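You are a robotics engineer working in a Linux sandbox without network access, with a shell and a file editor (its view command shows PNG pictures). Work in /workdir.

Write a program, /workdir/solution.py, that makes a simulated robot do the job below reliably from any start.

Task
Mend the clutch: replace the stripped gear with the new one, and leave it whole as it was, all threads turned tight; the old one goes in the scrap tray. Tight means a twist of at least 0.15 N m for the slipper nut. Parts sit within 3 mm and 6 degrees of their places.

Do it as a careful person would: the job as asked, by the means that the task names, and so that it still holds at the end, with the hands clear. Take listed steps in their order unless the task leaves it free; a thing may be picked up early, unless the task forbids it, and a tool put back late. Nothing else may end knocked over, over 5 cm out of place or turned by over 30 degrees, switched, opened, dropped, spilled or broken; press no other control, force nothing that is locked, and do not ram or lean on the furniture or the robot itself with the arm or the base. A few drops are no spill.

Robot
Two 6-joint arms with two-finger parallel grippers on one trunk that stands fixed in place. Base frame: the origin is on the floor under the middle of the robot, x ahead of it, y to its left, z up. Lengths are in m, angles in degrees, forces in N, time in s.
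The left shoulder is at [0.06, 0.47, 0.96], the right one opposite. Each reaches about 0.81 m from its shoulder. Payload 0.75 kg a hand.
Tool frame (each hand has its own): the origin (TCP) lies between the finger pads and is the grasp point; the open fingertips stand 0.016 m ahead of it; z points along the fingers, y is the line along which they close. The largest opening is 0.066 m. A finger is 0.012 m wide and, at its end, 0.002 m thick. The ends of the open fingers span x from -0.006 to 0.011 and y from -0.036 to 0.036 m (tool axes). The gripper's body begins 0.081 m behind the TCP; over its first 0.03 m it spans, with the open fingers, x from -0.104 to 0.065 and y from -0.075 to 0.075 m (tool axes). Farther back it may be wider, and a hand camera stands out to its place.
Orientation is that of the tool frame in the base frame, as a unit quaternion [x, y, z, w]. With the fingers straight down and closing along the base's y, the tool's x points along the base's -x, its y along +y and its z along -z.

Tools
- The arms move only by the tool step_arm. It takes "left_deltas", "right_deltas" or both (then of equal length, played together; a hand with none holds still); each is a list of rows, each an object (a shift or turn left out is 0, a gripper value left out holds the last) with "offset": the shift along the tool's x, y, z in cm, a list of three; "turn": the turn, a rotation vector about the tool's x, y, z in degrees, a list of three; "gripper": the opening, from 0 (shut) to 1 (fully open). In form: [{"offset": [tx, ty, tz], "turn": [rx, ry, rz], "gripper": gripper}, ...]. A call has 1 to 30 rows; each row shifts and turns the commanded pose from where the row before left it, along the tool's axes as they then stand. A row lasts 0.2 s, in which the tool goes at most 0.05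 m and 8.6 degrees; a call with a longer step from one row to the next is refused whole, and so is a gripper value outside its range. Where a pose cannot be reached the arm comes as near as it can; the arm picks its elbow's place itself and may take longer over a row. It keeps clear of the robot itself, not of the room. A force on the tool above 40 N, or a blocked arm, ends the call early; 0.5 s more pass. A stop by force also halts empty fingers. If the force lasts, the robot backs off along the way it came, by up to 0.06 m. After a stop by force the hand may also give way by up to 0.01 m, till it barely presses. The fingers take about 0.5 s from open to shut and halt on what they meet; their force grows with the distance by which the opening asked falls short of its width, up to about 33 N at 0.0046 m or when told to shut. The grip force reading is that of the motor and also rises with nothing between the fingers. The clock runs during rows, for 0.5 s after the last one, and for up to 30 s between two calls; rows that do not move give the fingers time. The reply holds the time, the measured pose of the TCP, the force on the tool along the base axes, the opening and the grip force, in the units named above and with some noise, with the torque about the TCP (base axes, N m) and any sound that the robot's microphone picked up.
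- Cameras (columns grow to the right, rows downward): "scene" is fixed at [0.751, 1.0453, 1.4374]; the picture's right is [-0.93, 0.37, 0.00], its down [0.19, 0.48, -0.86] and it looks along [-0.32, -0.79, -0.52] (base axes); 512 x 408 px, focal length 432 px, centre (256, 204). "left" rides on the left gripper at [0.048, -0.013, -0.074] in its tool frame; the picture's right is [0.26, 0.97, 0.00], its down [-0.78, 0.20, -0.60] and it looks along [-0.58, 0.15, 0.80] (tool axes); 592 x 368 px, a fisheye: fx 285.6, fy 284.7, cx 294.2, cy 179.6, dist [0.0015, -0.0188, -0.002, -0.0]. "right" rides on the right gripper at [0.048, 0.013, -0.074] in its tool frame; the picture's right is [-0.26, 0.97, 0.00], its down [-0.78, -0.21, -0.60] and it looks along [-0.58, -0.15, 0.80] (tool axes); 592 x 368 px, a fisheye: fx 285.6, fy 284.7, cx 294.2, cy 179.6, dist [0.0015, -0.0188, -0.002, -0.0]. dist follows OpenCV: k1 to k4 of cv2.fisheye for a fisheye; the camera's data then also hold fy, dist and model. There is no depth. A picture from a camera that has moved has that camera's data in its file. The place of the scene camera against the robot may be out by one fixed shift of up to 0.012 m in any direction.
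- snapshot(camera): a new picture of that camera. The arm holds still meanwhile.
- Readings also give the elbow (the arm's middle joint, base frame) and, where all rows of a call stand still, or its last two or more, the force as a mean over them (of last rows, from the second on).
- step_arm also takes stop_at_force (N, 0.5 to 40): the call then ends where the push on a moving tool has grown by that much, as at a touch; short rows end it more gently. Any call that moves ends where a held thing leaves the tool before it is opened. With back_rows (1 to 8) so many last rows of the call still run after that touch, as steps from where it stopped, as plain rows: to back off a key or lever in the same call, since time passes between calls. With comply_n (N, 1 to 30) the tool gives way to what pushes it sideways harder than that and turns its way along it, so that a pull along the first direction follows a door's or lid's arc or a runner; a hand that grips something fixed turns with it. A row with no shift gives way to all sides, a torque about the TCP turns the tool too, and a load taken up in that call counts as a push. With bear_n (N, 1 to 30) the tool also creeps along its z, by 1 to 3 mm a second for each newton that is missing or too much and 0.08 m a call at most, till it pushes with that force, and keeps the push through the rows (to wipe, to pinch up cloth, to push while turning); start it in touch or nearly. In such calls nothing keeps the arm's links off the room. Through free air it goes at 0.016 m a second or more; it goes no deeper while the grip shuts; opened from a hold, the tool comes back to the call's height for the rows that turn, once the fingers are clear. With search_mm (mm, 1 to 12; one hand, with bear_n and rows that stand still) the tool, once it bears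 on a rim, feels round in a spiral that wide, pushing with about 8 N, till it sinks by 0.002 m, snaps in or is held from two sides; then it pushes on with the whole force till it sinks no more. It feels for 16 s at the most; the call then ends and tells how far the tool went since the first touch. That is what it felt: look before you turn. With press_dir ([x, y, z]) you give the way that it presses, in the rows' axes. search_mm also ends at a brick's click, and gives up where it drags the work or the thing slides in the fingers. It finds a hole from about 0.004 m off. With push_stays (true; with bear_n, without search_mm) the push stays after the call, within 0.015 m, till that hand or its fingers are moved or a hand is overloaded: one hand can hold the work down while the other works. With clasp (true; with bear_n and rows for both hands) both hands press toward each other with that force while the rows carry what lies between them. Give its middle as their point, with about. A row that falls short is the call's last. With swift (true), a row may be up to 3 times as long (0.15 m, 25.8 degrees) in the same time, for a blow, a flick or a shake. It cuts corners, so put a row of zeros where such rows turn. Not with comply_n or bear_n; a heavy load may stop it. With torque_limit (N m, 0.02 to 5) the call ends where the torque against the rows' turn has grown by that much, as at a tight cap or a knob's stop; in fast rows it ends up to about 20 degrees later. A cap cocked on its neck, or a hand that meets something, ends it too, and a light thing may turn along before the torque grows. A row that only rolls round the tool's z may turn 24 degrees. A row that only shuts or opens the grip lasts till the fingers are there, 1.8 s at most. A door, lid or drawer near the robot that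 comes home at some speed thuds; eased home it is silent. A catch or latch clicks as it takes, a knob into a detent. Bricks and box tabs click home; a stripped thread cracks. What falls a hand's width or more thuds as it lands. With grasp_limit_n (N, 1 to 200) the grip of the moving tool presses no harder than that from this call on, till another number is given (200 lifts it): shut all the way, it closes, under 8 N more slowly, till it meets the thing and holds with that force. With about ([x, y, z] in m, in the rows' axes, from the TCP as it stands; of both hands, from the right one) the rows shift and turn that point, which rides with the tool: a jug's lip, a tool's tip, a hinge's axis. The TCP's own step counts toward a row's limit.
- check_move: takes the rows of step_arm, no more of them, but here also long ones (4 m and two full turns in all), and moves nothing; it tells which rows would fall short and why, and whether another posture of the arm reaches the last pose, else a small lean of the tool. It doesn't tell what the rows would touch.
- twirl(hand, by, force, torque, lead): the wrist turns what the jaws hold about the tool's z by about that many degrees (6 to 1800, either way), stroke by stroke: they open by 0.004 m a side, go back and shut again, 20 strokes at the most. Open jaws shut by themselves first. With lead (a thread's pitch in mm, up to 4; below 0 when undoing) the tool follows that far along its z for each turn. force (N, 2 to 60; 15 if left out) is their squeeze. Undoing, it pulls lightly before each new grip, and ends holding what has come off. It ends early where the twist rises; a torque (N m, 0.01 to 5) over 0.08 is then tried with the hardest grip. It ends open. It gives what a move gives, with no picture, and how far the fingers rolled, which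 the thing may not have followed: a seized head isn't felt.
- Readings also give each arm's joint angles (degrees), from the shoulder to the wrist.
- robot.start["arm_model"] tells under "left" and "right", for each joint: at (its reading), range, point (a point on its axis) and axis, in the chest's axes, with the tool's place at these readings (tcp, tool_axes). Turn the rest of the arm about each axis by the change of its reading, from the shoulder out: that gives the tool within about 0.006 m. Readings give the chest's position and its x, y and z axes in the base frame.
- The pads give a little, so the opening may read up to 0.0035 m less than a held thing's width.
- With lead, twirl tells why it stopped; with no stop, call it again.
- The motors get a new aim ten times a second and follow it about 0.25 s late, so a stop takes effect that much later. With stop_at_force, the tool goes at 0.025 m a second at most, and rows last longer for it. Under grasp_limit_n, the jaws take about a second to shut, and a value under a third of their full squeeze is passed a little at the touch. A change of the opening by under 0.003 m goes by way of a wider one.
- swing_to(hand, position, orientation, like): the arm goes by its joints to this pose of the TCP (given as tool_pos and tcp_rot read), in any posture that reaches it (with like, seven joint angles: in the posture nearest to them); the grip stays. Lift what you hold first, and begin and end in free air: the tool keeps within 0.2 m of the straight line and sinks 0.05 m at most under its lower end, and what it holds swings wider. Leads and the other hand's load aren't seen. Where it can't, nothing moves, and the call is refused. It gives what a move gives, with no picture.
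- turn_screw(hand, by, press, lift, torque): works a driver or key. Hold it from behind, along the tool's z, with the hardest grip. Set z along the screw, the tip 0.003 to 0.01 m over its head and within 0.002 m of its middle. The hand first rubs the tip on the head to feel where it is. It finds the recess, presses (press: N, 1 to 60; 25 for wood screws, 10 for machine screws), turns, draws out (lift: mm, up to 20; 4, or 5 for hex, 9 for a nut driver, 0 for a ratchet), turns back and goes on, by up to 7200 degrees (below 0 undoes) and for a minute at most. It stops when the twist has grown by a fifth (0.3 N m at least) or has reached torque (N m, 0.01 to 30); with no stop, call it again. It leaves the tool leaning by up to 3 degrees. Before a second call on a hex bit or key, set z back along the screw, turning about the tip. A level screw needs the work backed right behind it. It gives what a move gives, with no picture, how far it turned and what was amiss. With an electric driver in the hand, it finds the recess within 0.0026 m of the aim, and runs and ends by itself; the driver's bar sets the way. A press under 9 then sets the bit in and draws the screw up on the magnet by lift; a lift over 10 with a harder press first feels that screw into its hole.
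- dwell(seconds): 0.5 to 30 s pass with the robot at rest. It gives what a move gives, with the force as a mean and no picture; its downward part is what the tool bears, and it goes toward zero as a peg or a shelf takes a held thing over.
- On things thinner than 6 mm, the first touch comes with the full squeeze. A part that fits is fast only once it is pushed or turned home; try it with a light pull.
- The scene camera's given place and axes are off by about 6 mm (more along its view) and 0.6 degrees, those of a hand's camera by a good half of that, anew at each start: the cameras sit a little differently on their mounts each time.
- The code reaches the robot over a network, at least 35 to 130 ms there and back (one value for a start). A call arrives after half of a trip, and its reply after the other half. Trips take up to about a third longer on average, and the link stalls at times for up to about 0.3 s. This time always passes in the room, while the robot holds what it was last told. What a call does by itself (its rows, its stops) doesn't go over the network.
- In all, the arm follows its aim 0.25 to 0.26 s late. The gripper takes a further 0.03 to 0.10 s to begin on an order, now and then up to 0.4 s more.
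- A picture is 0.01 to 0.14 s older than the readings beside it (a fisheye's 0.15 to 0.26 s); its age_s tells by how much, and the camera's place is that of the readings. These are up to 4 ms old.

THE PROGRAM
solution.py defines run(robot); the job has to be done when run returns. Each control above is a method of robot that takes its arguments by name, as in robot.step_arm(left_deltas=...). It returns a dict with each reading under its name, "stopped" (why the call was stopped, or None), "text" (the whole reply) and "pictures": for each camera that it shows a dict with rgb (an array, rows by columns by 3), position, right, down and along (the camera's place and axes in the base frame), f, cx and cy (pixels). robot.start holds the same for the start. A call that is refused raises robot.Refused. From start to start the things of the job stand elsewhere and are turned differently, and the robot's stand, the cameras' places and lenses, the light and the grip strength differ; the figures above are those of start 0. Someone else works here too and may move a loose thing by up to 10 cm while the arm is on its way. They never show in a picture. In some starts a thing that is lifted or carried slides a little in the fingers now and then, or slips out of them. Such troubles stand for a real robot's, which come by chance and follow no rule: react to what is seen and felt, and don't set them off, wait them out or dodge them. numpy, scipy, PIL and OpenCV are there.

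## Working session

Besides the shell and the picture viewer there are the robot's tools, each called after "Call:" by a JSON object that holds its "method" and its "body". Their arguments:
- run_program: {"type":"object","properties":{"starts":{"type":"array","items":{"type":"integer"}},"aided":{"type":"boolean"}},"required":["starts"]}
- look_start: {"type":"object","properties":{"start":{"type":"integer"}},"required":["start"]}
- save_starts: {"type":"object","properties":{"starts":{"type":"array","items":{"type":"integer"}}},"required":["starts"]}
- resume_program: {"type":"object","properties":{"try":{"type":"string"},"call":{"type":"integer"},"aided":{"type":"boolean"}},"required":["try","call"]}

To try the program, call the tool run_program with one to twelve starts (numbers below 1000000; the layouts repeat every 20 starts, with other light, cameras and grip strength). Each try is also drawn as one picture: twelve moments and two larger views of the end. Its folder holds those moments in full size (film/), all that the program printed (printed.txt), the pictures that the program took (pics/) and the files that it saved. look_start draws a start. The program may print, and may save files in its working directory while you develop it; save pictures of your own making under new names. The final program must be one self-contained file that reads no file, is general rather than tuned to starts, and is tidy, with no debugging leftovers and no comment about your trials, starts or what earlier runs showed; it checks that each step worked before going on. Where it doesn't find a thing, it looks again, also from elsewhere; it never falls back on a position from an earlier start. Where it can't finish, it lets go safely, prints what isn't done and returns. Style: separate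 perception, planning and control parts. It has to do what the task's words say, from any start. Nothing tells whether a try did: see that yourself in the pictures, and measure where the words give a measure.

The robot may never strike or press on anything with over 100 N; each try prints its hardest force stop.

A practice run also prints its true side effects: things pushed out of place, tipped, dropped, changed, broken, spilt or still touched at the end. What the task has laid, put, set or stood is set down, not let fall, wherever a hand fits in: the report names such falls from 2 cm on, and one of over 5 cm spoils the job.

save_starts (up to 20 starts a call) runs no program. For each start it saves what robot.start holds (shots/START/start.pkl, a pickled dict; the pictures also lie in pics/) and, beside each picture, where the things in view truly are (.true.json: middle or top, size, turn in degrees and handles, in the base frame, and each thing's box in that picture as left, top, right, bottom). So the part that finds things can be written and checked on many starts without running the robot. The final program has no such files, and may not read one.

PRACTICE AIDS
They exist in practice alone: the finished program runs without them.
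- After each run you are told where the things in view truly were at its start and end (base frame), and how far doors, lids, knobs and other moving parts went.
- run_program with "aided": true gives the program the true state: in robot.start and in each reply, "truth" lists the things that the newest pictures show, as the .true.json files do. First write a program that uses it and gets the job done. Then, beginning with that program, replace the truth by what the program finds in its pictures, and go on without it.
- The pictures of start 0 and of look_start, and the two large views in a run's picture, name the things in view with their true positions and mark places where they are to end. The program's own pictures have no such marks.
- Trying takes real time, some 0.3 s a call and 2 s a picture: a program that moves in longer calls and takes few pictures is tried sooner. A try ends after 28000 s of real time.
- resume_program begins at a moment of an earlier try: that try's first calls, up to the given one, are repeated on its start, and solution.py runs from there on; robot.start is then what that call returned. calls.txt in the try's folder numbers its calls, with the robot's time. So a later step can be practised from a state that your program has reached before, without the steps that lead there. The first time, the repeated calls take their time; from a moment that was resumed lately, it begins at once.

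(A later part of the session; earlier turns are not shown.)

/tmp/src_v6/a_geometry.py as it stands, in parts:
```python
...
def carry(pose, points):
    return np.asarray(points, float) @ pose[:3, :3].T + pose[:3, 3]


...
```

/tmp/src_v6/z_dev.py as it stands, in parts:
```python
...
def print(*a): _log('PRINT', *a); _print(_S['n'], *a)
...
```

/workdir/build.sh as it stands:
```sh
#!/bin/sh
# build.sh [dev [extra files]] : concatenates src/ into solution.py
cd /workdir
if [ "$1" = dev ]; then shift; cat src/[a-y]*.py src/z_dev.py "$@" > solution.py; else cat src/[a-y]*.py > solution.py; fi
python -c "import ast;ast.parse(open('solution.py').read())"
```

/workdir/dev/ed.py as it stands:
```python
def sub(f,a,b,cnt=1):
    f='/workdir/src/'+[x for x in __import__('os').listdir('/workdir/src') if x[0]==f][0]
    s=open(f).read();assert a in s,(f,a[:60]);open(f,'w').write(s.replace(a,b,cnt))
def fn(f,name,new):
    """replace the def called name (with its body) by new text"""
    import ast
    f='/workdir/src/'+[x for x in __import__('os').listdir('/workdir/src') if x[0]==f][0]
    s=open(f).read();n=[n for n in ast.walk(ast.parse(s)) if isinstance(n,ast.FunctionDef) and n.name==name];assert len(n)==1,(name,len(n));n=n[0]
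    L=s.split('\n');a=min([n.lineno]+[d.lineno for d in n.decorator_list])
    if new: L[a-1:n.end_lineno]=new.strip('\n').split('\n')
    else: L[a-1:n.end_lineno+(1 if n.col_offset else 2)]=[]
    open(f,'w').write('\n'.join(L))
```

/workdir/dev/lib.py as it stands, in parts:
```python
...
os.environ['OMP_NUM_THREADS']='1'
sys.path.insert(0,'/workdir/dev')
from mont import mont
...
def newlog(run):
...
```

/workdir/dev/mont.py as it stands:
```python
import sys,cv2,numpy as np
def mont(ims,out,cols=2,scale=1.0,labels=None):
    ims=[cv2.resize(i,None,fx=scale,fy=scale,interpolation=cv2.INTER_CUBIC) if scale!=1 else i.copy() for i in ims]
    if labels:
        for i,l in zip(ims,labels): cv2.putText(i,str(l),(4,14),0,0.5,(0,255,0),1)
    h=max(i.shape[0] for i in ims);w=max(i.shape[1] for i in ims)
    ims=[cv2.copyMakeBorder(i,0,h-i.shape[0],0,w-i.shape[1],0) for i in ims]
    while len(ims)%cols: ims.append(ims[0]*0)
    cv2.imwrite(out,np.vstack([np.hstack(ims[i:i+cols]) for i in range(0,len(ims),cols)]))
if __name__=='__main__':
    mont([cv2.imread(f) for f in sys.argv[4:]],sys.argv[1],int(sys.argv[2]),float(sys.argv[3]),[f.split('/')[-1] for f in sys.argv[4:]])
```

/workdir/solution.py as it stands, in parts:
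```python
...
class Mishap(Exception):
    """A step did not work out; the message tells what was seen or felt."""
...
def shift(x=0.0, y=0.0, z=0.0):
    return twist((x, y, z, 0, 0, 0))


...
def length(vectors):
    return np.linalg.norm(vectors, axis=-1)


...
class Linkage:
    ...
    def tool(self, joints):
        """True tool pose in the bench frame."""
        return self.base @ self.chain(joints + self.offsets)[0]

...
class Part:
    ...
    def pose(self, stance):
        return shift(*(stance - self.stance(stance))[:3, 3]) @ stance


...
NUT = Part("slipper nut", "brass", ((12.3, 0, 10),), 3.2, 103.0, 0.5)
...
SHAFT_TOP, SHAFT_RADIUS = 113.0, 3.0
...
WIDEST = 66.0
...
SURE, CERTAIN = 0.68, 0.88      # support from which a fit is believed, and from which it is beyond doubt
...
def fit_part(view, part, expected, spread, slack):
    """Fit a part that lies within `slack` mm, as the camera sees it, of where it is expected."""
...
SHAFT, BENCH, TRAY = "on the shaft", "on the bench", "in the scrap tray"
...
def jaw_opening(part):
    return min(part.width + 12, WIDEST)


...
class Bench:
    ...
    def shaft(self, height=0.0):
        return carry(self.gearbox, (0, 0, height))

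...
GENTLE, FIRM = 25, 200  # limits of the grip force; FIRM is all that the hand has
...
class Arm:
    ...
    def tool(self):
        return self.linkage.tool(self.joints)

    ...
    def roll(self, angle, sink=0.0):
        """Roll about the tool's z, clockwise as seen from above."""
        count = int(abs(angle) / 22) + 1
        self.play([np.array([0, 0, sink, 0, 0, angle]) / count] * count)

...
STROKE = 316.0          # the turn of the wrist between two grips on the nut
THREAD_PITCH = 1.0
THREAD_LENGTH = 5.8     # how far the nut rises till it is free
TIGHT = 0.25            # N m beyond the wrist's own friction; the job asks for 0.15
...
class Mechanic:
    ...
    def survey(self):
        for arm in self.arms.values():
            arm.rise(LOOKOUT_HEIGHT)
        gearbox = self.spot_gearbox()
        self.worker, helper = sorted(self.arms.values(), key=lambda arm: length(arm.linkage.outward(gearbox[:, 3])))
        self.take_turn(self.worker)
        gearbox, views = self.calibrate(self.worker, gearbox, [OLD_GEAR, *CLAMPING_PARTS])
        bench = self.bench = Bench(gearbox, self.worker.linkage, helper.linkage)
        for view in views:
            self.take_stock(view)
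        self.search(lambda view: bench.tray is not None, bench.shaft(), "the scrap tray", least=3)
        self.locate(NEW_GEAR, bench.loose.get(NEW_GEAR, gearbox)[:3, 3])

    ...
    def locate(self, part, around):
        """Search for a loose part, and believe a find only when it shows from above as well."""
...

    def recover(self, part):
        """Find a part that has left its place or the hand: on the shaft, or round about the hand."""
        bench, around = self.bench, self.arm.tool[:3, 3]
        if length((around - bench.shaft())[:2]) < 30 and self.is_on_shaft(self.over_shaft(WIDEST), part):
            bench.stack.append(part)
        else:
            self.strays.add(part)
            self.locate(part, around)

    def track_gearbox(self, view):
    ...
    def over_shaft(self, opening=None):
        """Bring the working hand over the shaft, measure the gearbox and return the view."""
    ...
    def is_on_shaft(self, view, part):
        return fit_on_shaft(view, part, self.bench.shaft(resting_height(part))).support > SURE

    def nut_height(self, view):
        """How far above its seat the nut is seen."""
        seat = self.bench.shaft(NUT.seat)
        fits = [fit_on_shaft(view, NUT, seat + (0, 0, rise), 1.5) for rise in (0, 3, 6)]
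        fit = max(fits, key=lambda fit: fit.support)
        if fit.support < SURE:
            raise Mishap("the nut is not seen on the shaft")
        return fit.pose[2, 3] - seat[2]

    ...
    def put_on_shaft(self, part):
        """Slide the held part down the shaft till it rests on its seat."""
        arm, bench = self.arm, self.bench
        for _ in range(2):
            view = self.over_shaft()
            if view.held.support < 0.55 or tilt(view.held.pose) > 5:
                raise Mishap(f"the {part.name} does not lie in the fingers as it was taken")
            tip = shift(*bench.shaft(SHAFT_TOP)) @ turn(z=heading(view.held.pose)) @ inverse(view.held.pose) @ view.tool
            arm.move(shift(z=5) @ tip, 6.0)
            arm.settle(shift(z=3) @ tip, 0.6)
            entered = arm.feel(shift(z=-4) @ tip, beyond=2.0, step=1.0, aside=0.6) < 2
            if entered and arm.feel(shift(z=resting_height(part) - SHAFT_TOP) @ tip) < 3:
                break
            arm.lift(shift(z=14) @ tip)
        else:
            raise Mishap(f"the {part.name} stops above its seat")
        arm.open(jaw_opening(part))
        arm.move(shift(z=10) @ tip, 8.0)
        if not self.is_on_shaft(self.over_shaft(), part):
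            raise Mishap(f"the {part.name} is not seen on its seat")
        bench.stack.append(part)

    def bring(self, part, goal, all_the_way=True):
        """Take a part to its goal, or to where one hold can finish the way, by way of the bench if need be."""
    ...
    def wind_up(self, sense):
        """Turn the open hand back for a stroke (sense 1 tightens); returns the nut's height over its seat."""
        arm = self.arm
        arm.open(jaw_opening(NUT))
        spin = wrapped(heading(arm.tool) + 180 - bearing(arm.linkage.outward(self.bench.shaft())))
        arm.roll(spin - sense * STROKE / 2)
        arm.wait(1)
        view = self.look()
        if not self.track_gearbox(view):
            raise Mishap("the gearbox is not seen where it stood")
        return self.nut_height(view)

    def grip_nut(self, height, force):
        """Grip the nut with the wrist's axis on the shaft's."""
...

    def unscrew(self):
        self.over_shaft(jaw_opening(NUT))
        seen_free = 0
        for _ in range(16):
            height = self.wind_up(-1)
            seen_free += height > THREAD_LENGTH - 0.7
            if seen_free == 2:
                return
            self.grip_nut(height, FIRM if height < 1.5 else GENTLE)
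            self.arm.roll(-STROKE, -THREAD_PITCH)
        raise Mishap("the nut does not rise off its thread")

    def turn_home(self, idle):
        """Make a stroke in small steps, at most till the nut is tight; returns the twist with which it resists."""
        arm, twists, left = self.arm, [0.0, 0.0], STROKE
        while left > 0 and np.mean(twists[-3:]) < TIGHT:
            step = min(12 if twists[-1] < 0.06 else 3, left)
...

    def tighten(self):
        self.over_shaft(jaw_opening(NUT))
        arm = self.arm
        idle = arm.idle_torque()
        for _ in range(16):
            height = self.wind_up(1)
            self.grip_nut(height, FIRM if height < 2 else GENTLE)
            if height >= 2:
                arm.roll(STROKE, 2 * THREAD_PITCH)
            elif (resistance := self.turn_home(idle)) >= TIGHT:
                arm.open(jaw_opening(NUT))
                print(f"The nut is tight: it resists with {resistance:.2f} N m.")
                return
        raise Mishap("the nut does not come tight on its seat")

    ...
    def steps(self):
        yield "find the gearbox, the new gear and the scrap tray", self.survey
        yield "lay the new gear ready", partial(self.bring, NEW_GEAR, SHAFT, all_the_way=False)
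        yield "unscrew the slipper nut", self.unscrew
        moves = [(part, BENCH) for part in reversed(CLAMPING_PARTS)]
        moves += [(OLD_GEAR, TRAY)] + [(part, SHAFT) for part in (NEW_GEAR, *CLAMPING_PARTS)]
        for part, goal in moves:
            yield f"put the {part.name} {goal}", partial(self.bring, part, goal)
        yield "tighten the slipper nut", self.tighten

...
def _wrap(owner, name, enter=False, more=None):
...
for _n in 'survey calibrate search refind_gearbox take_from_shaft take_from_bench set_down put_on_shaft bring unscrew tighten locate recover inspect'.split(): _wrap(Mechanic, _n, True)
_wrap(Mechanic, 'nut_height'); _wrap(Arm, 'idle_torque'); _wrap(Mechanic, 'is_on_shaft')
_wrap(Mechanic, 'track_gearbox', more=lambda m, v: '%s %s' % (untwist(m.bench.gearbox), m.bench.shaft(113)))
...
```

```bash
cd /workdir; cat src/c_perception.py
```

```text
# ======================================================================
# Perception
# ======================================================================

Marks = namedtuple("Marks", "points pixels normals noise")
Marks.__doc__ = "Model points, each seen on a line through a pixel, with that line's normal."
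Fit = namedtuple("Fit", "view pose doubt support")
Fit.__doc__ = "A pose fitted in a view, its covariance and the share of marks that bear it out."

SURE, CERTAIN = 0.68, 0.88      # support from which a fit is believed, and from which it is beyond doubt
UNCALIBRATED_SPREAD = (30, 30, 25, 5, 5, 15)
STANDING_SPREAD = (10, 10, 0.7, 0.1, 0.1, 10)
TRACKING_SPREAD = (1, 1, 0.5, 0.1, 0.1, 2)
LYING_SPREAD = (5, 5, 0.1, 0.1, 0.1, 0.1)


def joined(groups):
    return Marks(*(np.concatenate(column) for column in zip(*groups)))


def ramp(values, low, high):
    return np.clip((values - low) / (high - low), 0, 1)


class View:
    """A picture of a hand camera, with the arm's posture when it was taken."""

    def __init__(self, picture, linkage, joints, opening):
        self.rgb = np.asarray(picture["rgb"], np.float32)
        self.grey = self.rgb.mean(axis=2)
        self.hsv = cv2.split(cv2.cvtColor(cv2.blur(self.rgb, (3, 3)), cv2.COLOR_RGB2HSV))
        self.colours = {}
        self.slopes = np.gradient(16 * np.sqrt(cv2.GaussianBlur(self.rgb, (0, 0), 0.7) + 8), axis=(1, 0))
        self.focal = np.array([picture["f"], picture["fy"]])
        self.centre = np.array([picture["cx"], picture["cy"]])
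        self.lens = np.append(np.asarray(picture["dist"], float)[::-1], 1.0)
        self.linkage, self.joints, self.opening = linkage, joints, opening
        self.held = None    # the fit of the part in the fingers
        self.place()

    def place(self):
        """Work out where the camera stood, by the arm's present calibration."""
        self.tool = self.linkage.tool(self.joints)
        self.eye = self.tool @ self.linkage.mount
        self.open = np.zeros(self.grey.shape, np.float32)
        cv2.circle(self.open, np.int32(self.centre), int(self.focal[0]), 1.0, -1)
        self.open = cv2.erode(self.open, np.ones((5, 5)), borderValue=0)
        for side in (-1, 1):
            self.hide(carry(self.tool, self.finger(np.vstack([FINGER_OUTLINE, FINGER_ROOT]), side)))

    def hide(self, corners):
        """Leave out what lies behind a convex body."""
        chords = line(corners[:, None], corners[None], 6).reshape(-1, 3)
        hull = cv2.convexHull(np.int32(np.round(self.project(chords))))
        cv2.fillConvexPoly(self.open, hull, 0.0)
        cv2.polylines(self.open, [hull], True, 0.0, 4)

    def finger(self, points, side):
        return (points + (0, self.opening / 2, 0)) * (1, side, 1)

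    def project(self, points):
        rays = (np.asarray(points, float) - self.eye[:3, 3]) @ self.eye[:3, :3]
        across = np.maximum(length(rays[..., :2]), 1e-9)
        angle = np.minimum(np.arctan2(across, rays[..., 2]), 1.5)
        scale = angle * np.polyval(self.lens, angle ** 2) / across
        return rays[..., :2] * scale[..., None] * self.focal + self.centre

    @staticmethod
    def pick(image, pixels, method=cv2.INTER_LINEAR):
        """Values of an image at any array of pixels."""
        flat = np.float32(pixels).reshape(-1, 2)
        rows = np.resize(flat, (len(flat) // 512 + 1, 512, 2))
        values = cv2.remap(image, rows, None, method).reshape(-1, *image.shape[2:])
        return values[:len(flat)].reshape(pixels.shape[:-1] + image.shape[2:])

    def at(self, image, points):
        return self.pick(image, self.project(points))

    def sees(self, points, pose=np.eye(4), discs=()):
        """Which points of a frame are in the picture, behind no finger and none of its level discs."""
        seen = self.at(self.open, carry(pose, points)) > 0.5
        sight = carry(inverse(pose), self.eye[:3, 3]) - points
        for x, y, z, radius in discs:
            share = (z - points[..., 2]) / sight[..., 2]
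            crossing = points[..., :2] + sight[..., :2] * share[..., None]
            seen &= (share < 0.002) | (length(crossing - (x, y)) > radius)
        return seen

    def likeness(self, colour):
        """How well each pixel matches a named colour, from 0 to 1."""
        hue, tint, light = self.hsv
        glare = ramp(self.rgb[..., 1], 160, 250)

        def near(middle, width):
            return ramp(np.abs(wrapped(hue - middle)), width + 6, width)

        rules = {
            "wood": lambda: near(45, 15) * ramp(tint + 0.3 * glare, 0.47, 0.57) * ramp(light, 70, 100),
            "grey": lambda: ramp(tint, 0.42, 0.3),
            "orange": lambda: near(22, 8) * ramp(tint, 0.3, 0.45) * ramp(light, 90, 130),
            "red": lambda: near(0, 12) * ramp(tint, 0.35, 0.5) * ramp(light, 30, 50),
            "blue": lambda: near(212, 25) * ramp(tint, 0.15, 0.3),
            "white": lambda: ramp(tint, 0.42, 0.32) * ramp(light, 100, 140),
            "black": lambda: ramp(light * (0.6 + tint), 125, 90),
            "tan": lambda: near(34, 14) * ramp(tint, 0.66, 0.56) * ramp(tint, 0.12, 0.22) * ramp(light, 55, 80),
            "brass": lambda: np.maximum(near(45, 21) * ramp(tint, 0.15, 0.3) * ramp(light, 50, 80),
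                                        ramp(self.rgb[..., :2].min(axis=2), 190, 210)),
        }
        if colour not in self.colours:
            self.colours[colour] = np.float32(rules[colour]())
        return self.colours[colour]


def part_discs(part, pose, margin=0.0):
    """The end faces of a part's cylinders as (x, y, z, radius)."""
    return [(*carry(pose, (0, 0, z)), radius + margin) for radius, *ends in part.discs for z in ends]


def seek_edges(view, image, pose, points, tangents, reach, least, noise):
    """Find, across each model edge, where the image falls most steeply going outward.

    Tangents run anticlockwise as the camera sees them.  In a colour image any change counts.
    """
    pixels = view.project(carry(pose, points))
    along = unit(view.project(carry(pose, points + 0.1 * unit(tangents))) - pixels)
    normals = along[:, ::-1] * (-1, 1)
    steps = np.arange(-reach - 1, reach + 1.1, 0.5)
    probes = pixels[:, None] + normals[:, None] * steps[:, None]
    profile = sum(view.pick(image, probes + aside * along[:, None], cv2.INTER_CUBIC)
                  for aside in (-1, 0, 1)) / 3
    fall = profile[:, :-2] - profile[:, 2:]
    fall = length(fall) if fall.ndim == 3 else fall
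    rows, best = np.arange(len(points)), 1 + fall[:, 1:-1].argmax(axis=1)
    before, peak, after = (fall[rows, best + k] for k in (-1, 0, 1))
    found = (peak > least) & (peak >= np.maximum(before, after))
    offset = steps[best + 1] + 0.25 * (after - before) / np.maximum(2 * peak - before - after, 1e-6)
    pixels = pixels + normals * offset[:, None]
    return Marks(points[found], pixels[found], normals[found], np.full(found.sum(), noise))


def seek_screws(view, pose, screws, reach):
    """Find the dark sockets of bright screw heads, within `reach` mm of where they belong."""
    groups = [Marks(np.zeros((0, 3)), np.zeros((0, 2)), np.zeros((0, 2)), np.zeros(0))]
    for screw in screws:
        spots = screw + grid(reach, 0.125)
        socket = view.pick(view.grey, view.project(carry(pose, spots)), cv2.INTER_CUBIC)
        head = view.at(view.grey, carry(pose, spots[:, :, None] + circle(1.9, count=12)))
        score = cv2.GaussianBlur(np.sort(head)[..., :8].mean(axis=2) - socket, (0, 0), 2.5)
        best = np.unravel_index(score.argmax(), score.shape)
        if score[best] > 3 and 0 < min(best) and max(best) < len(score) - 1:
            pixel = view.project(carry(pose, spots[best]))
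            noise = 0.2 + 2.0 / score[best]
            groups.append(Marks(np.array([screw] * 2), np.array([pixel] * 2), np.eye(2), np.full(2, noise)))
    return joined(groups)


def misses(view, pose, marks):
    return np.sum((view.project(carry(pose, marks.points)) - marks.pixels) * marks.normals, axis=1)


def fit_pose(view, marks, pose, expected, spread):
    """Robustly fit a pose to marks; `spread` tells how far it may lie from the expected one."""
    pull = np.diag(1.0 / np.asarray(spread, float))
    for leniency in (8, 4, 2, 2, 2):
        miss = misses(view, pose, marks)
        slopes = np.stack([misses(view, pose @ twist(0.01 * axis), marks) - miss for axis in np.eye(6)], 1)
        weights = 1 / np.hypot(marks.noise, miss / leniency)
        system = np.vstack([100 * slopes * weights[:, None], pull])
        errors = np.concatenate([miss * weights, pull @ untwist(inverse(expected) @ pose)])
        pose = pose @ twist(np.linalg.lstsq(system, -errors, rcond=None)[0])
    return pose, np.linalg.inv(system.T @ system)


def hits(view, pose, marks):
    return np.sum(np.abs(misses(view, pose, marks)) < 1.0)


def polygon_edges(corners, count, closed=True):
    """Points and tangents along the sides of a polygon, short of its corners."""
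    sides = list(zip(corners, np.roll(corners, -1, axis=0)))[:None if closed else -1]
    points = np.vstack([line(first, last, count + 2)[1:-1] for first, last in sides])
    return points, np.repeat([last - first for first, last in sides], count, axis=0)


def peaks(score, count, apart):
    """Indices of the highest maxima of a map that lie `apart` cells from each other."""
    score = np.array(score, np.float32)
    for _ in range(count):
        row, column = np.unravel_index(score.argmax(), score.shape)
        yield row, column
        cv2.circle(score, (int(column), int(row)), int(apart), -1e9, -1)


def fit_fingers(view):
    """Fit the tool frame, shifted to the camera's place, to the outline of the two dark fingers."""
    outlines = [polygon_edges(view.finger(FINGER_OUTLINE, side)[::side], 12, closed=False) for side in (-1, 1)]
    points, tangents = (np.vstack(column) for column in zip(*outlines))
    long, camera = length(tangents) > 5, view.linkage.given_mount[:3, 3]
    points, tangents = points[long] - camera, tangents[long]
    expected = pose = view.tool @ shift(*camera)
    dark = ramp(view.grey, 75, 35)
    for image, reach, least in ((dark, 24, 0.2), (dark, 12, 0.2), (dark, 5, 0.2), (-view.grey, 2.5, 15)):
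        marks = seek_edges(view, image, pose, points, tangents, reach, least, 0.5)
        pose, doubt = fit_pose(view, marks, pose, expected, (8, 8, 8, 1, 1, 1))
    return Fit(view, pose, doubt, hits(view, pose, marks) / len(points))


def fit_gearbox(view, expected, spread, stack, hiding=(), reaches=(6, 3), screws_needed=2):
    """Refine the gearbox's pose from its base outline, its screws and the parts on its shaft."""
    pose = expected
    points, tangents = polygon_edges(BASE_CORNERS, 20)
    paleness = view.rgb[..., 2] / (view.rgb[..., 0] + 20)
    discs = [*GEARBOX_DISCS, *hiding]
    for part in stack:
        discs += part_discs(part, shift(z=part.seat), 1.0)
    for reach in (*reaches, None):
        seen = view.sees(points, pose, discs)
        if reach:
            groups = [seek_edges(view, paleness, pose, points[seen], tangents[seen], reach, 0.04, 1.0)]
        else:
            groups = [seek_edges(view, view.rgb, pose, points[seen], tangents[seen], 1.5, 8, 0.7),
                      seek_screws(view, pose, SCREWS[view.sees(SCREWS, pose, discs)], 2.0)]
        if PLATE in stack:
            rim = circle(PLATE.radius, PLATE.seat + PLATE.discs[0][2])
            rim = rim[view.sees(rim, pose, discs)]
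            blue = view.rgb[..., 2] - view.rgb[..., 0]
            groups.append(seek_edges(view, blue, pose, rim, np.cross((0, 0, 1), rim), reach or 2, 10, 1.5))
        if NUT in stack and not reach:
            bore = circle(NUT.bore, SHAFT_TOP, 12)
            bore = bore[view.sees(bore, pose)]
            groups.append(seek_edges(view, -view.grey, pose, bore, np.cross((0, 0, 1), bore), 2.5, 8, 0.5))
        pose, doubt = fit_pose(view, joined(groups), pose, expected, spread)
    enough = hits(view, pose, groups[1]) >= 2 * screws_needed
    return Fit(view, pose, doubt, enough * hits(view, pose, groups[0]) / max(seen.sum(), 20))


def find_rectangles(view, colour, half, height, step):
    """The best places for a coloured rectangle on the wood, each with a score of at most 1."""
    spots = grid(440, step, height) + (*view.eye[:2, 3], 0)
    seen = np.float32(view.sees(spots) & (length(spots[..., :2] - view.eye[:2, 3]) < 440))
    within = (view.at(view.likeness(colour), spots) - 0.5) * seen
    around = (view.at(view.likeness("wood"), spots) * seen - 2 * within - 0.5 * seen) / 3
    yaws, scores = np.arange(0, 180, 6), []
    for yaw in yaws:
        outside = (np.abs(carry(turn(z=-yaw), grid(100, step))[..., :2]) - half).max(axis=2)
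        inner, outer = np.float32(np.abs(outside + 8) < 8), np.float32(np.abs(outside - 8) < 8)
        scores.append(cv2.filter2D(within, -1, inner / inner.sum()) + cv2.filter2D(around, -1, outer / outer.sum()))
    best, turned = np.max(scores, axis=0), yaws[np.argmax(scores, axis=0)]
    return [(shift(*spots[cell]) @ turn(z=turned[cell]), best[cell]) for cell in peaks(best, 5, 70 / step)]


def find_tray(view):
    """Pose of the red scrap tray, if the picture shows enough of its outline."""
    pose = guess = levelled(find_rectangles(view, "red", TRAY_HALF, TRAY_RIM / 2, 4.0)[0][0])
    rim, tangents = polygon_edges(TRAY_CORNERS, 12)
    redness = ramp(view.rgb[..., 1] / (view.rgb[..., 0] + 10), 0.8, 0.4)
    for image, reach, least in ((view.likeness("red"), 14, 0.15), (view.likeness("red"), 6, 0.15), (redness, 3, 0.08)):
        facing = np.cross(tangents, carry(inverse(pose), view.eye[:3, 3]) - rim)[:, 2:] < 0
        points = np.where(facing, rim * (0.95, 0.95, 0), rim)
        seen = view.sees(points, pose)
        marks = seek_edges(view, image, pose, points[seen], tangents[seen], reach, least, 1.0)
        pose, doubt = fit_pose(view, marks, pose, guess, (15, 15, 0.1, 0.1, 0.1, 10))
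    support = np.sum(np.abs(misses(view, pose, marks)) < 2.0) / max(seen.sum(), 18)
    return pose if support > SURE and np.trace(doubt[:2, :2]) < 1 else None


def find_gearbox(view, stack, spread, like=None):
    """Search a picture for the gearbox by its outline and colours, near the pose `like`; a pose or None."""
    middle, half = BASE_CORNERS.mean(axis=0), np.ptp(BASE_CORNERS, axis=0)[:2] / 2
    border = polygon_edges(BASE_CORNERS, 10)[0]
    tests = [("grey", 0.88 * border + 0.12 * middle, 0.0), ("wood", 1.4 * border - 0.4 * middle, 0.0),
             ("black", HOUSING, 0.1), ("orange", MOTOR_PLATE, 0.4)]
    tests += [(part.colour, circle(0.8 * part.radius, part.seat + part.discs[0][2]), 0.0)
              for part in (NEW_GEAR, PLATE) if part in stack]
    best, best_score = None, 0.48 if like is None else 0.3
    for rectangle, _ in find_rectangles(view, "grey", half, middle[2], 4.0):
        for yaw in range(0, 360, 90):
            guess = rectangle @ turn(z=yaw) @ shift(*-middle)
            if like is not None and (np.abs(untwist(inverse(like) @ guess)) > [130] * 3 + [45] * 3).any():
                continue
            fit = fit_gearbox(view, guess, spread, stack, reaches=(12, 6, 3), screws_needed=0)
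            shares = [least + (1 - least) * view.at(view.likeness(colour), carry(fit.pose, points)).mean()
                      for colour, points, least in tests]
            score = fit.support * np.prod(shares) ** (1 / len(shares))
            if fit.support > 0.65 and tilt(fit.pose) < 10 and score > best_score:
                best, best_score = fit.pose, score
    return best


def part_outline(view, part, pose):
    """Points and tangents of the edges that a part shows to the camera: its rims, and its bore."""
    eye = carry(inverse(pose), view.eye[:3, 3])
    aside = unit(np.cross((0, 0, 1), eye))
    points, tangents = [], []
    for radius, bottom, top in part.discs:
        for z, in_sight in ((bottom, eye[2] < bottom), (top, eye[2] > top)):
            rim = circle(radius, z, 20 + 2 * int(radius))
            rim = rim[in_sight | (rim[:, :2] @ eye[:2] > radius ** 2)]
            points.append(rim)
            tangents.append(np.cross((0, 0, 1), rim))
        for side in (-radius * aside, radius * aside):
            points.append(line(side + (0, 0, bottom), side + (0, 0, top), 2 + (top - bottom) // 2)[1:-1])
            tangents.append(np.tile((0, 0, 1), (len(points[-1]), 1)))
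    bore = circle(part.bore, part.height if eye[2] > part.height / 2 else 0, 20)
    edges = [(np.vstack(points), np.vstack(tangents)), (bore, np.cross((0, 0, 1), bore))]
    discs = part_discs(part, np.eye(4), -0.3)
    return [(points[seen], tangents[seen]) for points, tangents in edges
            for seen in [view.sees(points, pose, discs)]]


def part_surface(view, part, pose):
    """Points on those faces of a part that look toward the camera."""
    eye = carry(inverse(pose), view.eye[:3, 3])
    edge_on = abs(unit(eye)[2]) < 0.4
    points = []
    for radius, bottom, top in part.discs:
        wall = np.vstack([circle(radius - 1, z) for z in np.linspace(bottom, top, 5 if edge_on else 3)[1:-1]])
        points.append(wall[wall[:, :2] @ eye[:2] > 0.5 * radius * length(eye[:2])])
        points += [circle(part.bore + share * (radius - part.bore), top if eye[2] > top else bottom, 12)
                   for share in (0.4, 0.7) if not edge_on]
    points = np.vstack(points)
    return points[view.sees(points, pose)]


def part_evidence(view, part, pose, moves):
    """Colour, rim and bore evidence, each from 0 to 1, for a part shifted by each of the moves."""
    surface = carry(pose, part_surface(view, part, pose))
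    scores = [view.at(view.likeness(part.colour), surface + moves[:, None]).sum(axis=1) / max(len(surface), 15)]
    for (points, tangents), usual in zip(part_outline(view, part, pose), (25, 15)):
        along = unit(view.project(carry(pose, points + 0.1 * unit(tangents))) - view.project(carry(pose, points)))
        pixels = view.project(carry(pose, points) + moves[:, None])
        du, dv = (view.pick(slope, pixels) for slope in view.slopes)
        across = length(dv * along[:, :1] - du * along[:, 1:])
        scores.append((across ** 2 / (across ** 2 + 6.0 ** 2)).sum(axis=1) / max(len(points), usual))
    return np.stack(scores, axis=1)


def fit_part(view, part, expected, spread, slack):
    """Fit a part that lies within `slack` mm, as the camera sees it, of where it is expected."""
    moves = grid(slack, 0.5).reshape(-1, 3)
    pose = shift(*moves[part_evidence(view, part, expected, moves).sum(axis=1).argmax()]) @ expected
    scale = view.focal[0] / length(view.eye[:3, 3] - pose[:3, 3])
    for _ in range(3):
        rims, bore = part_outline(view, part, pose)
        rough = part.teeth * scale
        marks = joined([seek_edges(view, view.rgb, pose, *rims, 2 + round(rough), 5, 0.8 + rough),
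                        seek_edges(view, view.rgb, pose, *bore, 2, 5, 0.6)])
        pose, doubt = fit_pose(view, marks, pose, expected, spread)
    evidence = part_evidence(view, part, pose, np.zeros((1, 3)))[0]
    return Fit(view, pose, doubt, np.prod(evidence) ** (1 / 3))


def clutter(view, part):
    """What must not lie all round a part: anything dark, or more of its colour where that is not the bench's."""
    colours = ["black"] + [part.colour] * (part.colour in ("red", "blue"))
    return np.max([view.likeness(colour) for colour in colours], axis=0)


def stands_alone(view, part, pose):
    """The share of the ground round a part that is free of clutter."""
    middle = carry(pose, (0, 0, part.height / 2))
    ring = np.vstack([circle(part.radius + gap, -part.height / 2) + middle for gap in (5, 9)])
    ring = ring[view.sees(ring, discs=part_discs(part, pose, 3.0))]
    return np.sum(1 - view.at(clutter(view, part), ring)) / max(len(ring), 28 if part.radius < 15 else 14)


def part_candidates(view, part, around, radius, hiding):
    """Places within a radius where the picture has a patch of the part's size and colour."""
    step = 1.5
    spots = grid(radius + 40, step, 0.75 * part.discs[0][2]) + (*around, 0)
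    seen = np.float32(view.sees(spots, discs=hiding))
    distance = length(grid(part.radius + 12, step))

    def mean_within(values, inner, outer):
        ring = np.float32((distance >= inner) & (distance <= outer))
        return cv2.filter2D(values, -1, ring / ring.sum())

    score = mean_within(view.at(view.likeness(part.colour), spots) * seen, part.bore, part.radius)
    if part.colour in ("brass", "tan"):
        grey = view.at(view.grey, spots)
        face, hole = mean_within(grey, part.bore + 1, 8), mean_within(grey, 0, part.bore - 1)
        score *= (face - hole) / (face + 20)
    crowding = mean_within(view.at(clutter(view, part), spots) * seen, part.radius + 6, part.radius + 12)
    score *= ramp(crowding, 0.5, 0)
    score *= (mean_within(seen, 0, part.radius + 3) > 0.75) * (length(spots[..., :2] - around) < radius)
    return [spots[cell][:2] for cell in peaks(score, 3, (part.radius + 10) / step) if score[cell] > 0.06]


def fit_toppled(view, part, spot, tips):
    """Fit a part that lies near a spot, tilted by one of the given angles."""
    moves, best = grid(8, 1.0).reshape(-1, 3), Fit(view, None, None, 0.0)
    for tip in tips:
        for yaw in range(0, 360, 12):
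            pose = part.pose(shift(*spot) @ turn(z=yaw) @ turn(y=tip))
            weights = np.array([1, 2, abs(unit(view.eye[:3, 3] - spot) @ pose[:3, 2])])
            support = np.prod(part_evidence(view, part, pose, moves) ** (weights / weights.sum()), axis=1)
            if support.max() > best.support:
                best = Fit(view, shift(*moves[support.argmax()]) @ pose, None, support.max())
    return best


def find_part(view, part, around, radius, floor, hiding, fallen):
    """Stances, the likeliest first, of a part within a radius of a point; `floor` gives the height there."""
    fits = []
    for spot in part_candidates(view, part, around, radius, hiding):
        spot = np.append(spot, floor(spot))
        fit = fit_part(view, part, shift(*spot), LYING_SPREAD, 5 + spot[2] / 2)
        if fallen and fit.support < CERTAIN:
            shows_bore = part_evidence(view, part, fit.pose, np.zeros((1, 3)))[0, 2] > 0.95
            toppled = fit_toppled(view, part, spot, [tip for tip in part.topples if tip != 90 or not shows_bore])
            fit = toppled if toppled.support > fit.support + 0.05 else fit
        if fit.support > SURE and stands_alone(view, part, fit.pose) > (0.75 if fit.support < CERTAIN else 0.5):
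            fits.append(fit)
    return [part.stance(fit.pose) for fit in sorted(fits, key=lambda fit: -fit.support)]


def fit_on_shaft(view, part, place, rise=0.2):
    """Fit a part whose underside is at a place on the shaft, give or take `rise`."""
    play = 0.1 + (part.bore - SHAFT_RADIUS) / 2
    return fit_part(view, part, shift(*place), (play, play, rise, 0.5, 0.5, 0.1), 1)


def fit_held(view, part, in_hand):
    """Fit the part in the fingers, which was taken at a pose in the tool frame."""
    return fit_part(view, part, view.tool @ in_hand, (2, 0.3, 0.3, 0.5, 1.0, 0.1), 3)


def calibrate(linkage, gearbox_fits, finger_fits):
    """Find the joint offsets and the camera mount with which all views of an arm agree.

    Also returns the gearbox's pose and, for each view of it, how far it disagrees.
    """
    floor = np.diag([0.1, 0.1, 0.1, 0.05, 0.05, 0.05]) ** 2

    def condensed(fit):
        return inverse(fit.pose) @ fit.view.eye, np.linalg.cholesky(np.linalg.inv(fit.doubt + floor)).T

    boxes = [(fit.view.joints, *condensed(fit)) for fit in gearbox_fits]
    fingers = [condensed(fit) for fit in finger_fits]
    guess, given = gearbox_fits[0].pose, linkage.given_mount
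    level = levelled(guess)
    spread = np.array([1, 1, 1, 4, 4, 4] + [4, 4, 4, 0.7, 0.7, 0.7] + [50, 50, 50, 0.7, 0.7, 20])

    def errors(values):
        mount, box = given @ twist(values[6:12]), level @ twist(values[12:])
        rows = [weight @ untwist(seen @ inverse(linkage.base @ linkage.chain(joints + values[:6])[0] @ mount) @ box)
                for joints, seen, weight in boxes]
        rows += [weight @ untwist(seen @ inverse(mount) @ shift(*given[:3, 3])) / np.sqrt(len(fingers))
                 for seen, weight in fingers]
        return np.concatenate(rows + [values / spread])

    result = least_squares(errors, np.zeros(18), method="lm")
    result = least_squares(errors, result.x, loss="soft_l1", f_scale=2.0, max_nfev=10)
    disagreement = length(result.fun[:6 * len(boxes)].reshape(-1, 6))
    return result.x[:6], given @ twist(result.x[6:12]), level @ twist(result.x[12:]), disagreement
```

```bash
cd /workdir; cat > /tmp/e1.py <<'EOF'
import sys; sys.path.insert(0,'/workdir/dev')
from ed import *
fn('f','recover','''
    def recover(self, part):
        """Find a part that has left its place or the hand: on the shaft, or round about the hand."""
        around = self.arm.tool[:3, 3]
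        may_be_on_shaft = part in self.strays or length((around - self.bench.shaft())[:2]) < 30
        if not (may_be_on_shaft and self.check_on_shaft(part, WIDEST)):
            self.strays.add(part)
            self.locate(part, around)
''')
fn('f','is_on_shaft','''
    def sight_on_shaft(self, view, part):
        """Note whether a part tops the stack; returns how far above its seat it seems to be."""
        bench, seat = self.bench, self.bench.shaft(part.seat)
        fit = fit_on_shaft(view, part, seat)
        bench.stack = [other for other in bench.stack if other != part]
        if fit.support > SURE:
            bench.stack.append(part)
        return fit.pose[2, 3] - seat[2]

    def check_on_shaft(self, part, opening=None):
        """Look down on the shaft; True if the part is on it."""
        self.sight_on_shaft(self.over_shaft(opening), part)
        return part in self.bench.stack
''')
fn('f','nut_height','')
sub('f','''        bench = self.bench
        if not self.is_on_shaft(self.over_shaft(jaw_opening(part)), part):
''','''        bench = self.bench
        if part == NUT:
            self.unscrew()
        if not self.check_on_shaft(part, jaw_opening(part)):
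''')
sub('f','''        if not self.is_on_shaft(self.over_shaft(), part):
            raise Mishap(f"the {part.name} is not seen on its seat")
        bench.stack.append(part)
''','''        if not self.check_on_shaft(part):
            raise Mishap(f"the {part.name} is not seen on its seat")
''')
sub('f','''        return self.nut_height(view)
''','''        height = self.sight_on_shaft(view, NUT)
        if NUT not in self.bench.stack:
            raise Mishap(f"the {NUT.name} is not seen on the shaft")
        return height
''')
fn('f','unscrew','''
    def unscrew(self):
        """Turn the nut to the end of its thread, by the turns made as well as by sight, and well beyond."""
        self.over_shaft(jaw_opening(NUT))
        risen, spare = 0.0, SPARE_STROKES
        for _ in range(MOST_STROKES):
            height = self.wind_up(-1)
            if spare == 0:
                return
            risen = min(risen, height)
            self.grip_nut(height, FIRM if risen < 1.5 else GENTLE)
            self.arm.roll(-STROKE, -THREAD_PITCH)
            risen += STROKE / 360 * THREAD_PITCH
            spare -= risen > THREAD_LENGTH
        raise Mishap("the nut does not rise off its thread")
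''')
sub('f','''    def tighten(self):
        self.over_shaft''','''    def tighten(self):
        self.bring(NUT, SHAFT)
        self.over_shaft''')
sub('f','''        for _ in range(16):
            height = self.wind_up(1)''','''        for _ in range(MOST_STROKES):
            height = self.wind_up(1)''')
sub('f','''        yield "unscrew the slipper nut", self.unscrew
''','')
sub('f','''THREAD_PITCH = 1.0
''','''MOST_STROKES = 16
SPARE_STROKES = 2       # so many strokes end beyond the thread before the nut is lifted
THREAD_PITCH = 1.0
''')
fn('c','fit_on_shaft','''
def fit_on_shaft(view, part, seat):
    """Fit a part that rests on its seat on the shaft; the nut may stand anywhere on its thread."""
    play = 0.1 + (part.bore - SHAFT_RADIUS) / 2
    rises, between = ((0, 3, 6), 1.5) if part == NUT else ((0,), 0.2)
    fits = [fit_part(view, part, shift(*seat) @ shift(z=rise), (play, play, between, 0.5, 0.5, 0.1), 1)
            for rise in rises]
    return max(fits, key=lambda fit: fit.support)
''')
sub('z',"_wrap(Mechanic, 'nut_height'); _wrap(Arm, 'idle_torque'); _wrap(Mechanic, 'is_on_shaft')","_wrap(Arm, 'idle_torque'); _wrap(Mechanic, 'sight_on_shaft', more=lambda m, v, p: p in m.bench.stack)")
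EOF
python /tmp/e1.py && ./build.sh && grep -n "is_on_shaft\|nut_height" solution.py; cat dev/lib.py; ls dev
```

```text
import sys,glob,pickle,types,os
os.environ['OMP_NUM_THREADS']='1'
sys.path.insert(0,'/workdir/dev')
from mont import mont
S=types.ModuleType('S');sys.modules['S']=S
for f in sorted(glob.glob('/workdir/src/[a-y]*.py')): exec(compile(open(f).read(),f,'exec'),S.__dict__)
from S import *
np.set_printoptions(precision=2,suppress=True,linewidth=200)
def oldlog(run,start=None):
    L=pickle.load(open(f'/workdir/runs/{run}/log.pkl','rb'))
    st=pickle.load(open('/workdir/shots/%s/start.pkl'%run.split('start')[1],'rb'))
    K=Linkage(st,'left');V=[]
    for tag,cam,snap,last in L:
        if cam!='left' or 'left' not in snap.get('pictures',{}): continue
        v=View(snap['pictures']['left'],K,K.read(last),1000*last['left_opening']);v.tag=tag;v.truth={t['name']:t for t in snap.get('truth',[])};V.append(v)
    return K,V
def draw(v,centre,size=200,z=3,pts=(),marks=None,gamma=1):
    c=np.round(centre)-size//2
    M=np.float32([[z,0,-c[0]*z+(z-1)/2],[0,z,-c[1]*z+(z-1)/2]])
    im=np.uint8(np.clip(cv2.warpAffine(255*(v.rgb[...,::-1]/255)**gamma*(0.8+0.2*v.open[...,None]),M,(size*z,size*z),flags=cv2.INTER_CUBIC),0,255)).copy()
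    f=lambda p:tuple(np.int32(np.round((M[:,:2]@p+M[:,2])*8)))
    if marks is not None:
        for p in marks.pixels: cv2.circle(im,f(p),10,(255,0,255),-1,cv2.LINE_AA,3)
    for p in (v.project(pts) if len(pts) else ()): cv2.circle(im,f(p),7,(0,255,0),-1,cv2.LINE_AA,3)
    return im
NAMES={'stripped gear':OLD_GEAR,'new gear':NEW_GEAR,'pressure plate':PLATE,'slipper spring':SPRING,'spring retainer':RETAINER,'slipper nut':NUT}
BYNAME={p.name:p for p in NAMES.values()}
import copy
def newlog(run):
    d=sorted(glob.glob(f'/workdir/runs/{run}'.rstrip('/')+'*'),key=len)[0]
    L=pickle.load(open(d+'/log.pkl','rb'))
    L['K']={s:Linkage(L['start'],s) for s in('left','right')}
    def view(i,final=False):
        r=L['views'][i];K=copy.copy(L['K'][r['side']])
        K.offsets,K.mount,K.base=L['cal'][r['side']] if final else r['cal']
        pic=dict(r['pic']);pic['rgb']=cv2.imdecode(pic['rgb'],1)
        v=View(pic,K,r['joints'],r['opening']);v.r=r;v.index=i
        v.truth={t['name']:t for t in (r['truth'] or []) if t.get('tilt') is not None}
        return v
    L['view']=view;L['dir']=d
    return L
def label(im,t):
    cv2.putText(im,t,(4,16),cv2.FONT_HERSHEY_SIMPLEX,0.5,(0,0,0),3);cv2.putText(im,t,(4,16),cv2.FONT_HERSHEY_SIMPLEX,0.5,(255,255,255),1);return im
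def truepos(L,i):
    """last known true centres (program frame) and whether listed in view i"""
    if 'sh' not in L:
        L['sh']=next(np.array(t['centre'])*1000*(1,1,0)+(0,0,850) for v in L['views'] for t in v['truth'] or [] if t['name']=='stripped gear')
        L['G']=levelled(next(v['gearbox'] for v in L['views'] if v['gearbox'] is not None))
    out={}
    for j in sorted(range(len(L['views'])),key=lambda j:-abs(j-i+0.1)-1000*(j>i)):
        for t in L['views'][j]['truth'] or []:
            if t['name'] in NAMES and 'centre' in t: out[NAMES[t['name']]]=(carry(L['G'],np.array(t['centre'])*1000-L['sh']),j==i)
    return out
ba0.py
ba1.py
base0.py
cal.pkl
ed.py
ex0.py
geo0.py
lib.py
mont.py
t_box.py
t_cal.py
t_find.py
t_find2.py
t_find3.py
t_fing.py
t_gb.py
t_leg.py
t_neg.py
t_part.py
t_plan.py
t_top.py
t_tray.py
t_tray2.py
t_tray3.py
t_wood.py
t_wood2.py
t_wood3.py
tr.sh
traypos.py
x_drop.py
x_moved.py
x_topple.py
```

```bash
cd /workdir; cat > dev/t_neg2.py <<'EOF'
from lib import *
neg=[];pos=[]
for d in sorted(glob.glob('/workdir/runs/02[1-6]_*')):
    if not os.path.exists(d+'/log.pkl'): continue
    L=newlog(os.path.basename(d))
    for i,r in enumerate(L['views']):
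        if r['gearbox'] is None or r['held']: continue
        v=L['view'](i);seat=carry(r['gearbox'],(0,0,NUT.seat))
        if length((v.tool[:3,3]-seat)[:2])>20: continue
        w=r['where'];st=r['stack']
        if 'slipper nut' in st and ('unscrew' in w or 'tighten' in w):
            if i%3==0: pos.append(fit_on_shaft(v,NUT,seat).support)
        elif st and (st[-1]=='spring retainer' and 'take_from_shaft' in w or st[-1]=='spring' and 'put_on_shaft' in w):
            neg.append((fit_on_shaft(v,NUT,seat).support,os.path.basename(d),i))
print(len(pos),np.sort(pos)[:8]);print(len(neg),sorted(neg)[-6:])
EOF
cd dev; time python t_neg2.py
```

```text
187 [0.18 0.77 0.78 0.78 0.78 0.78 0.78 0.79]
65 [(np.float64(0.6191250475361677), '023_start81', 25), (np.float64(0.6274792704642811), '023_start129', 59), (np.float64(0.6327640223853723), '023_start129', 27), (np.float64(0.635279714672177), '022_start117', 63), (np.float64(0.640647673895803), '022_start117', 27), (np.float64(0.658237128691015), '024_start146', 27)]
real	1m6.698s
user	1m1.683s
sys	0m4.594s
```

```bash
cd /workdir; ./build.sh dev
```

```text
(no output)
```

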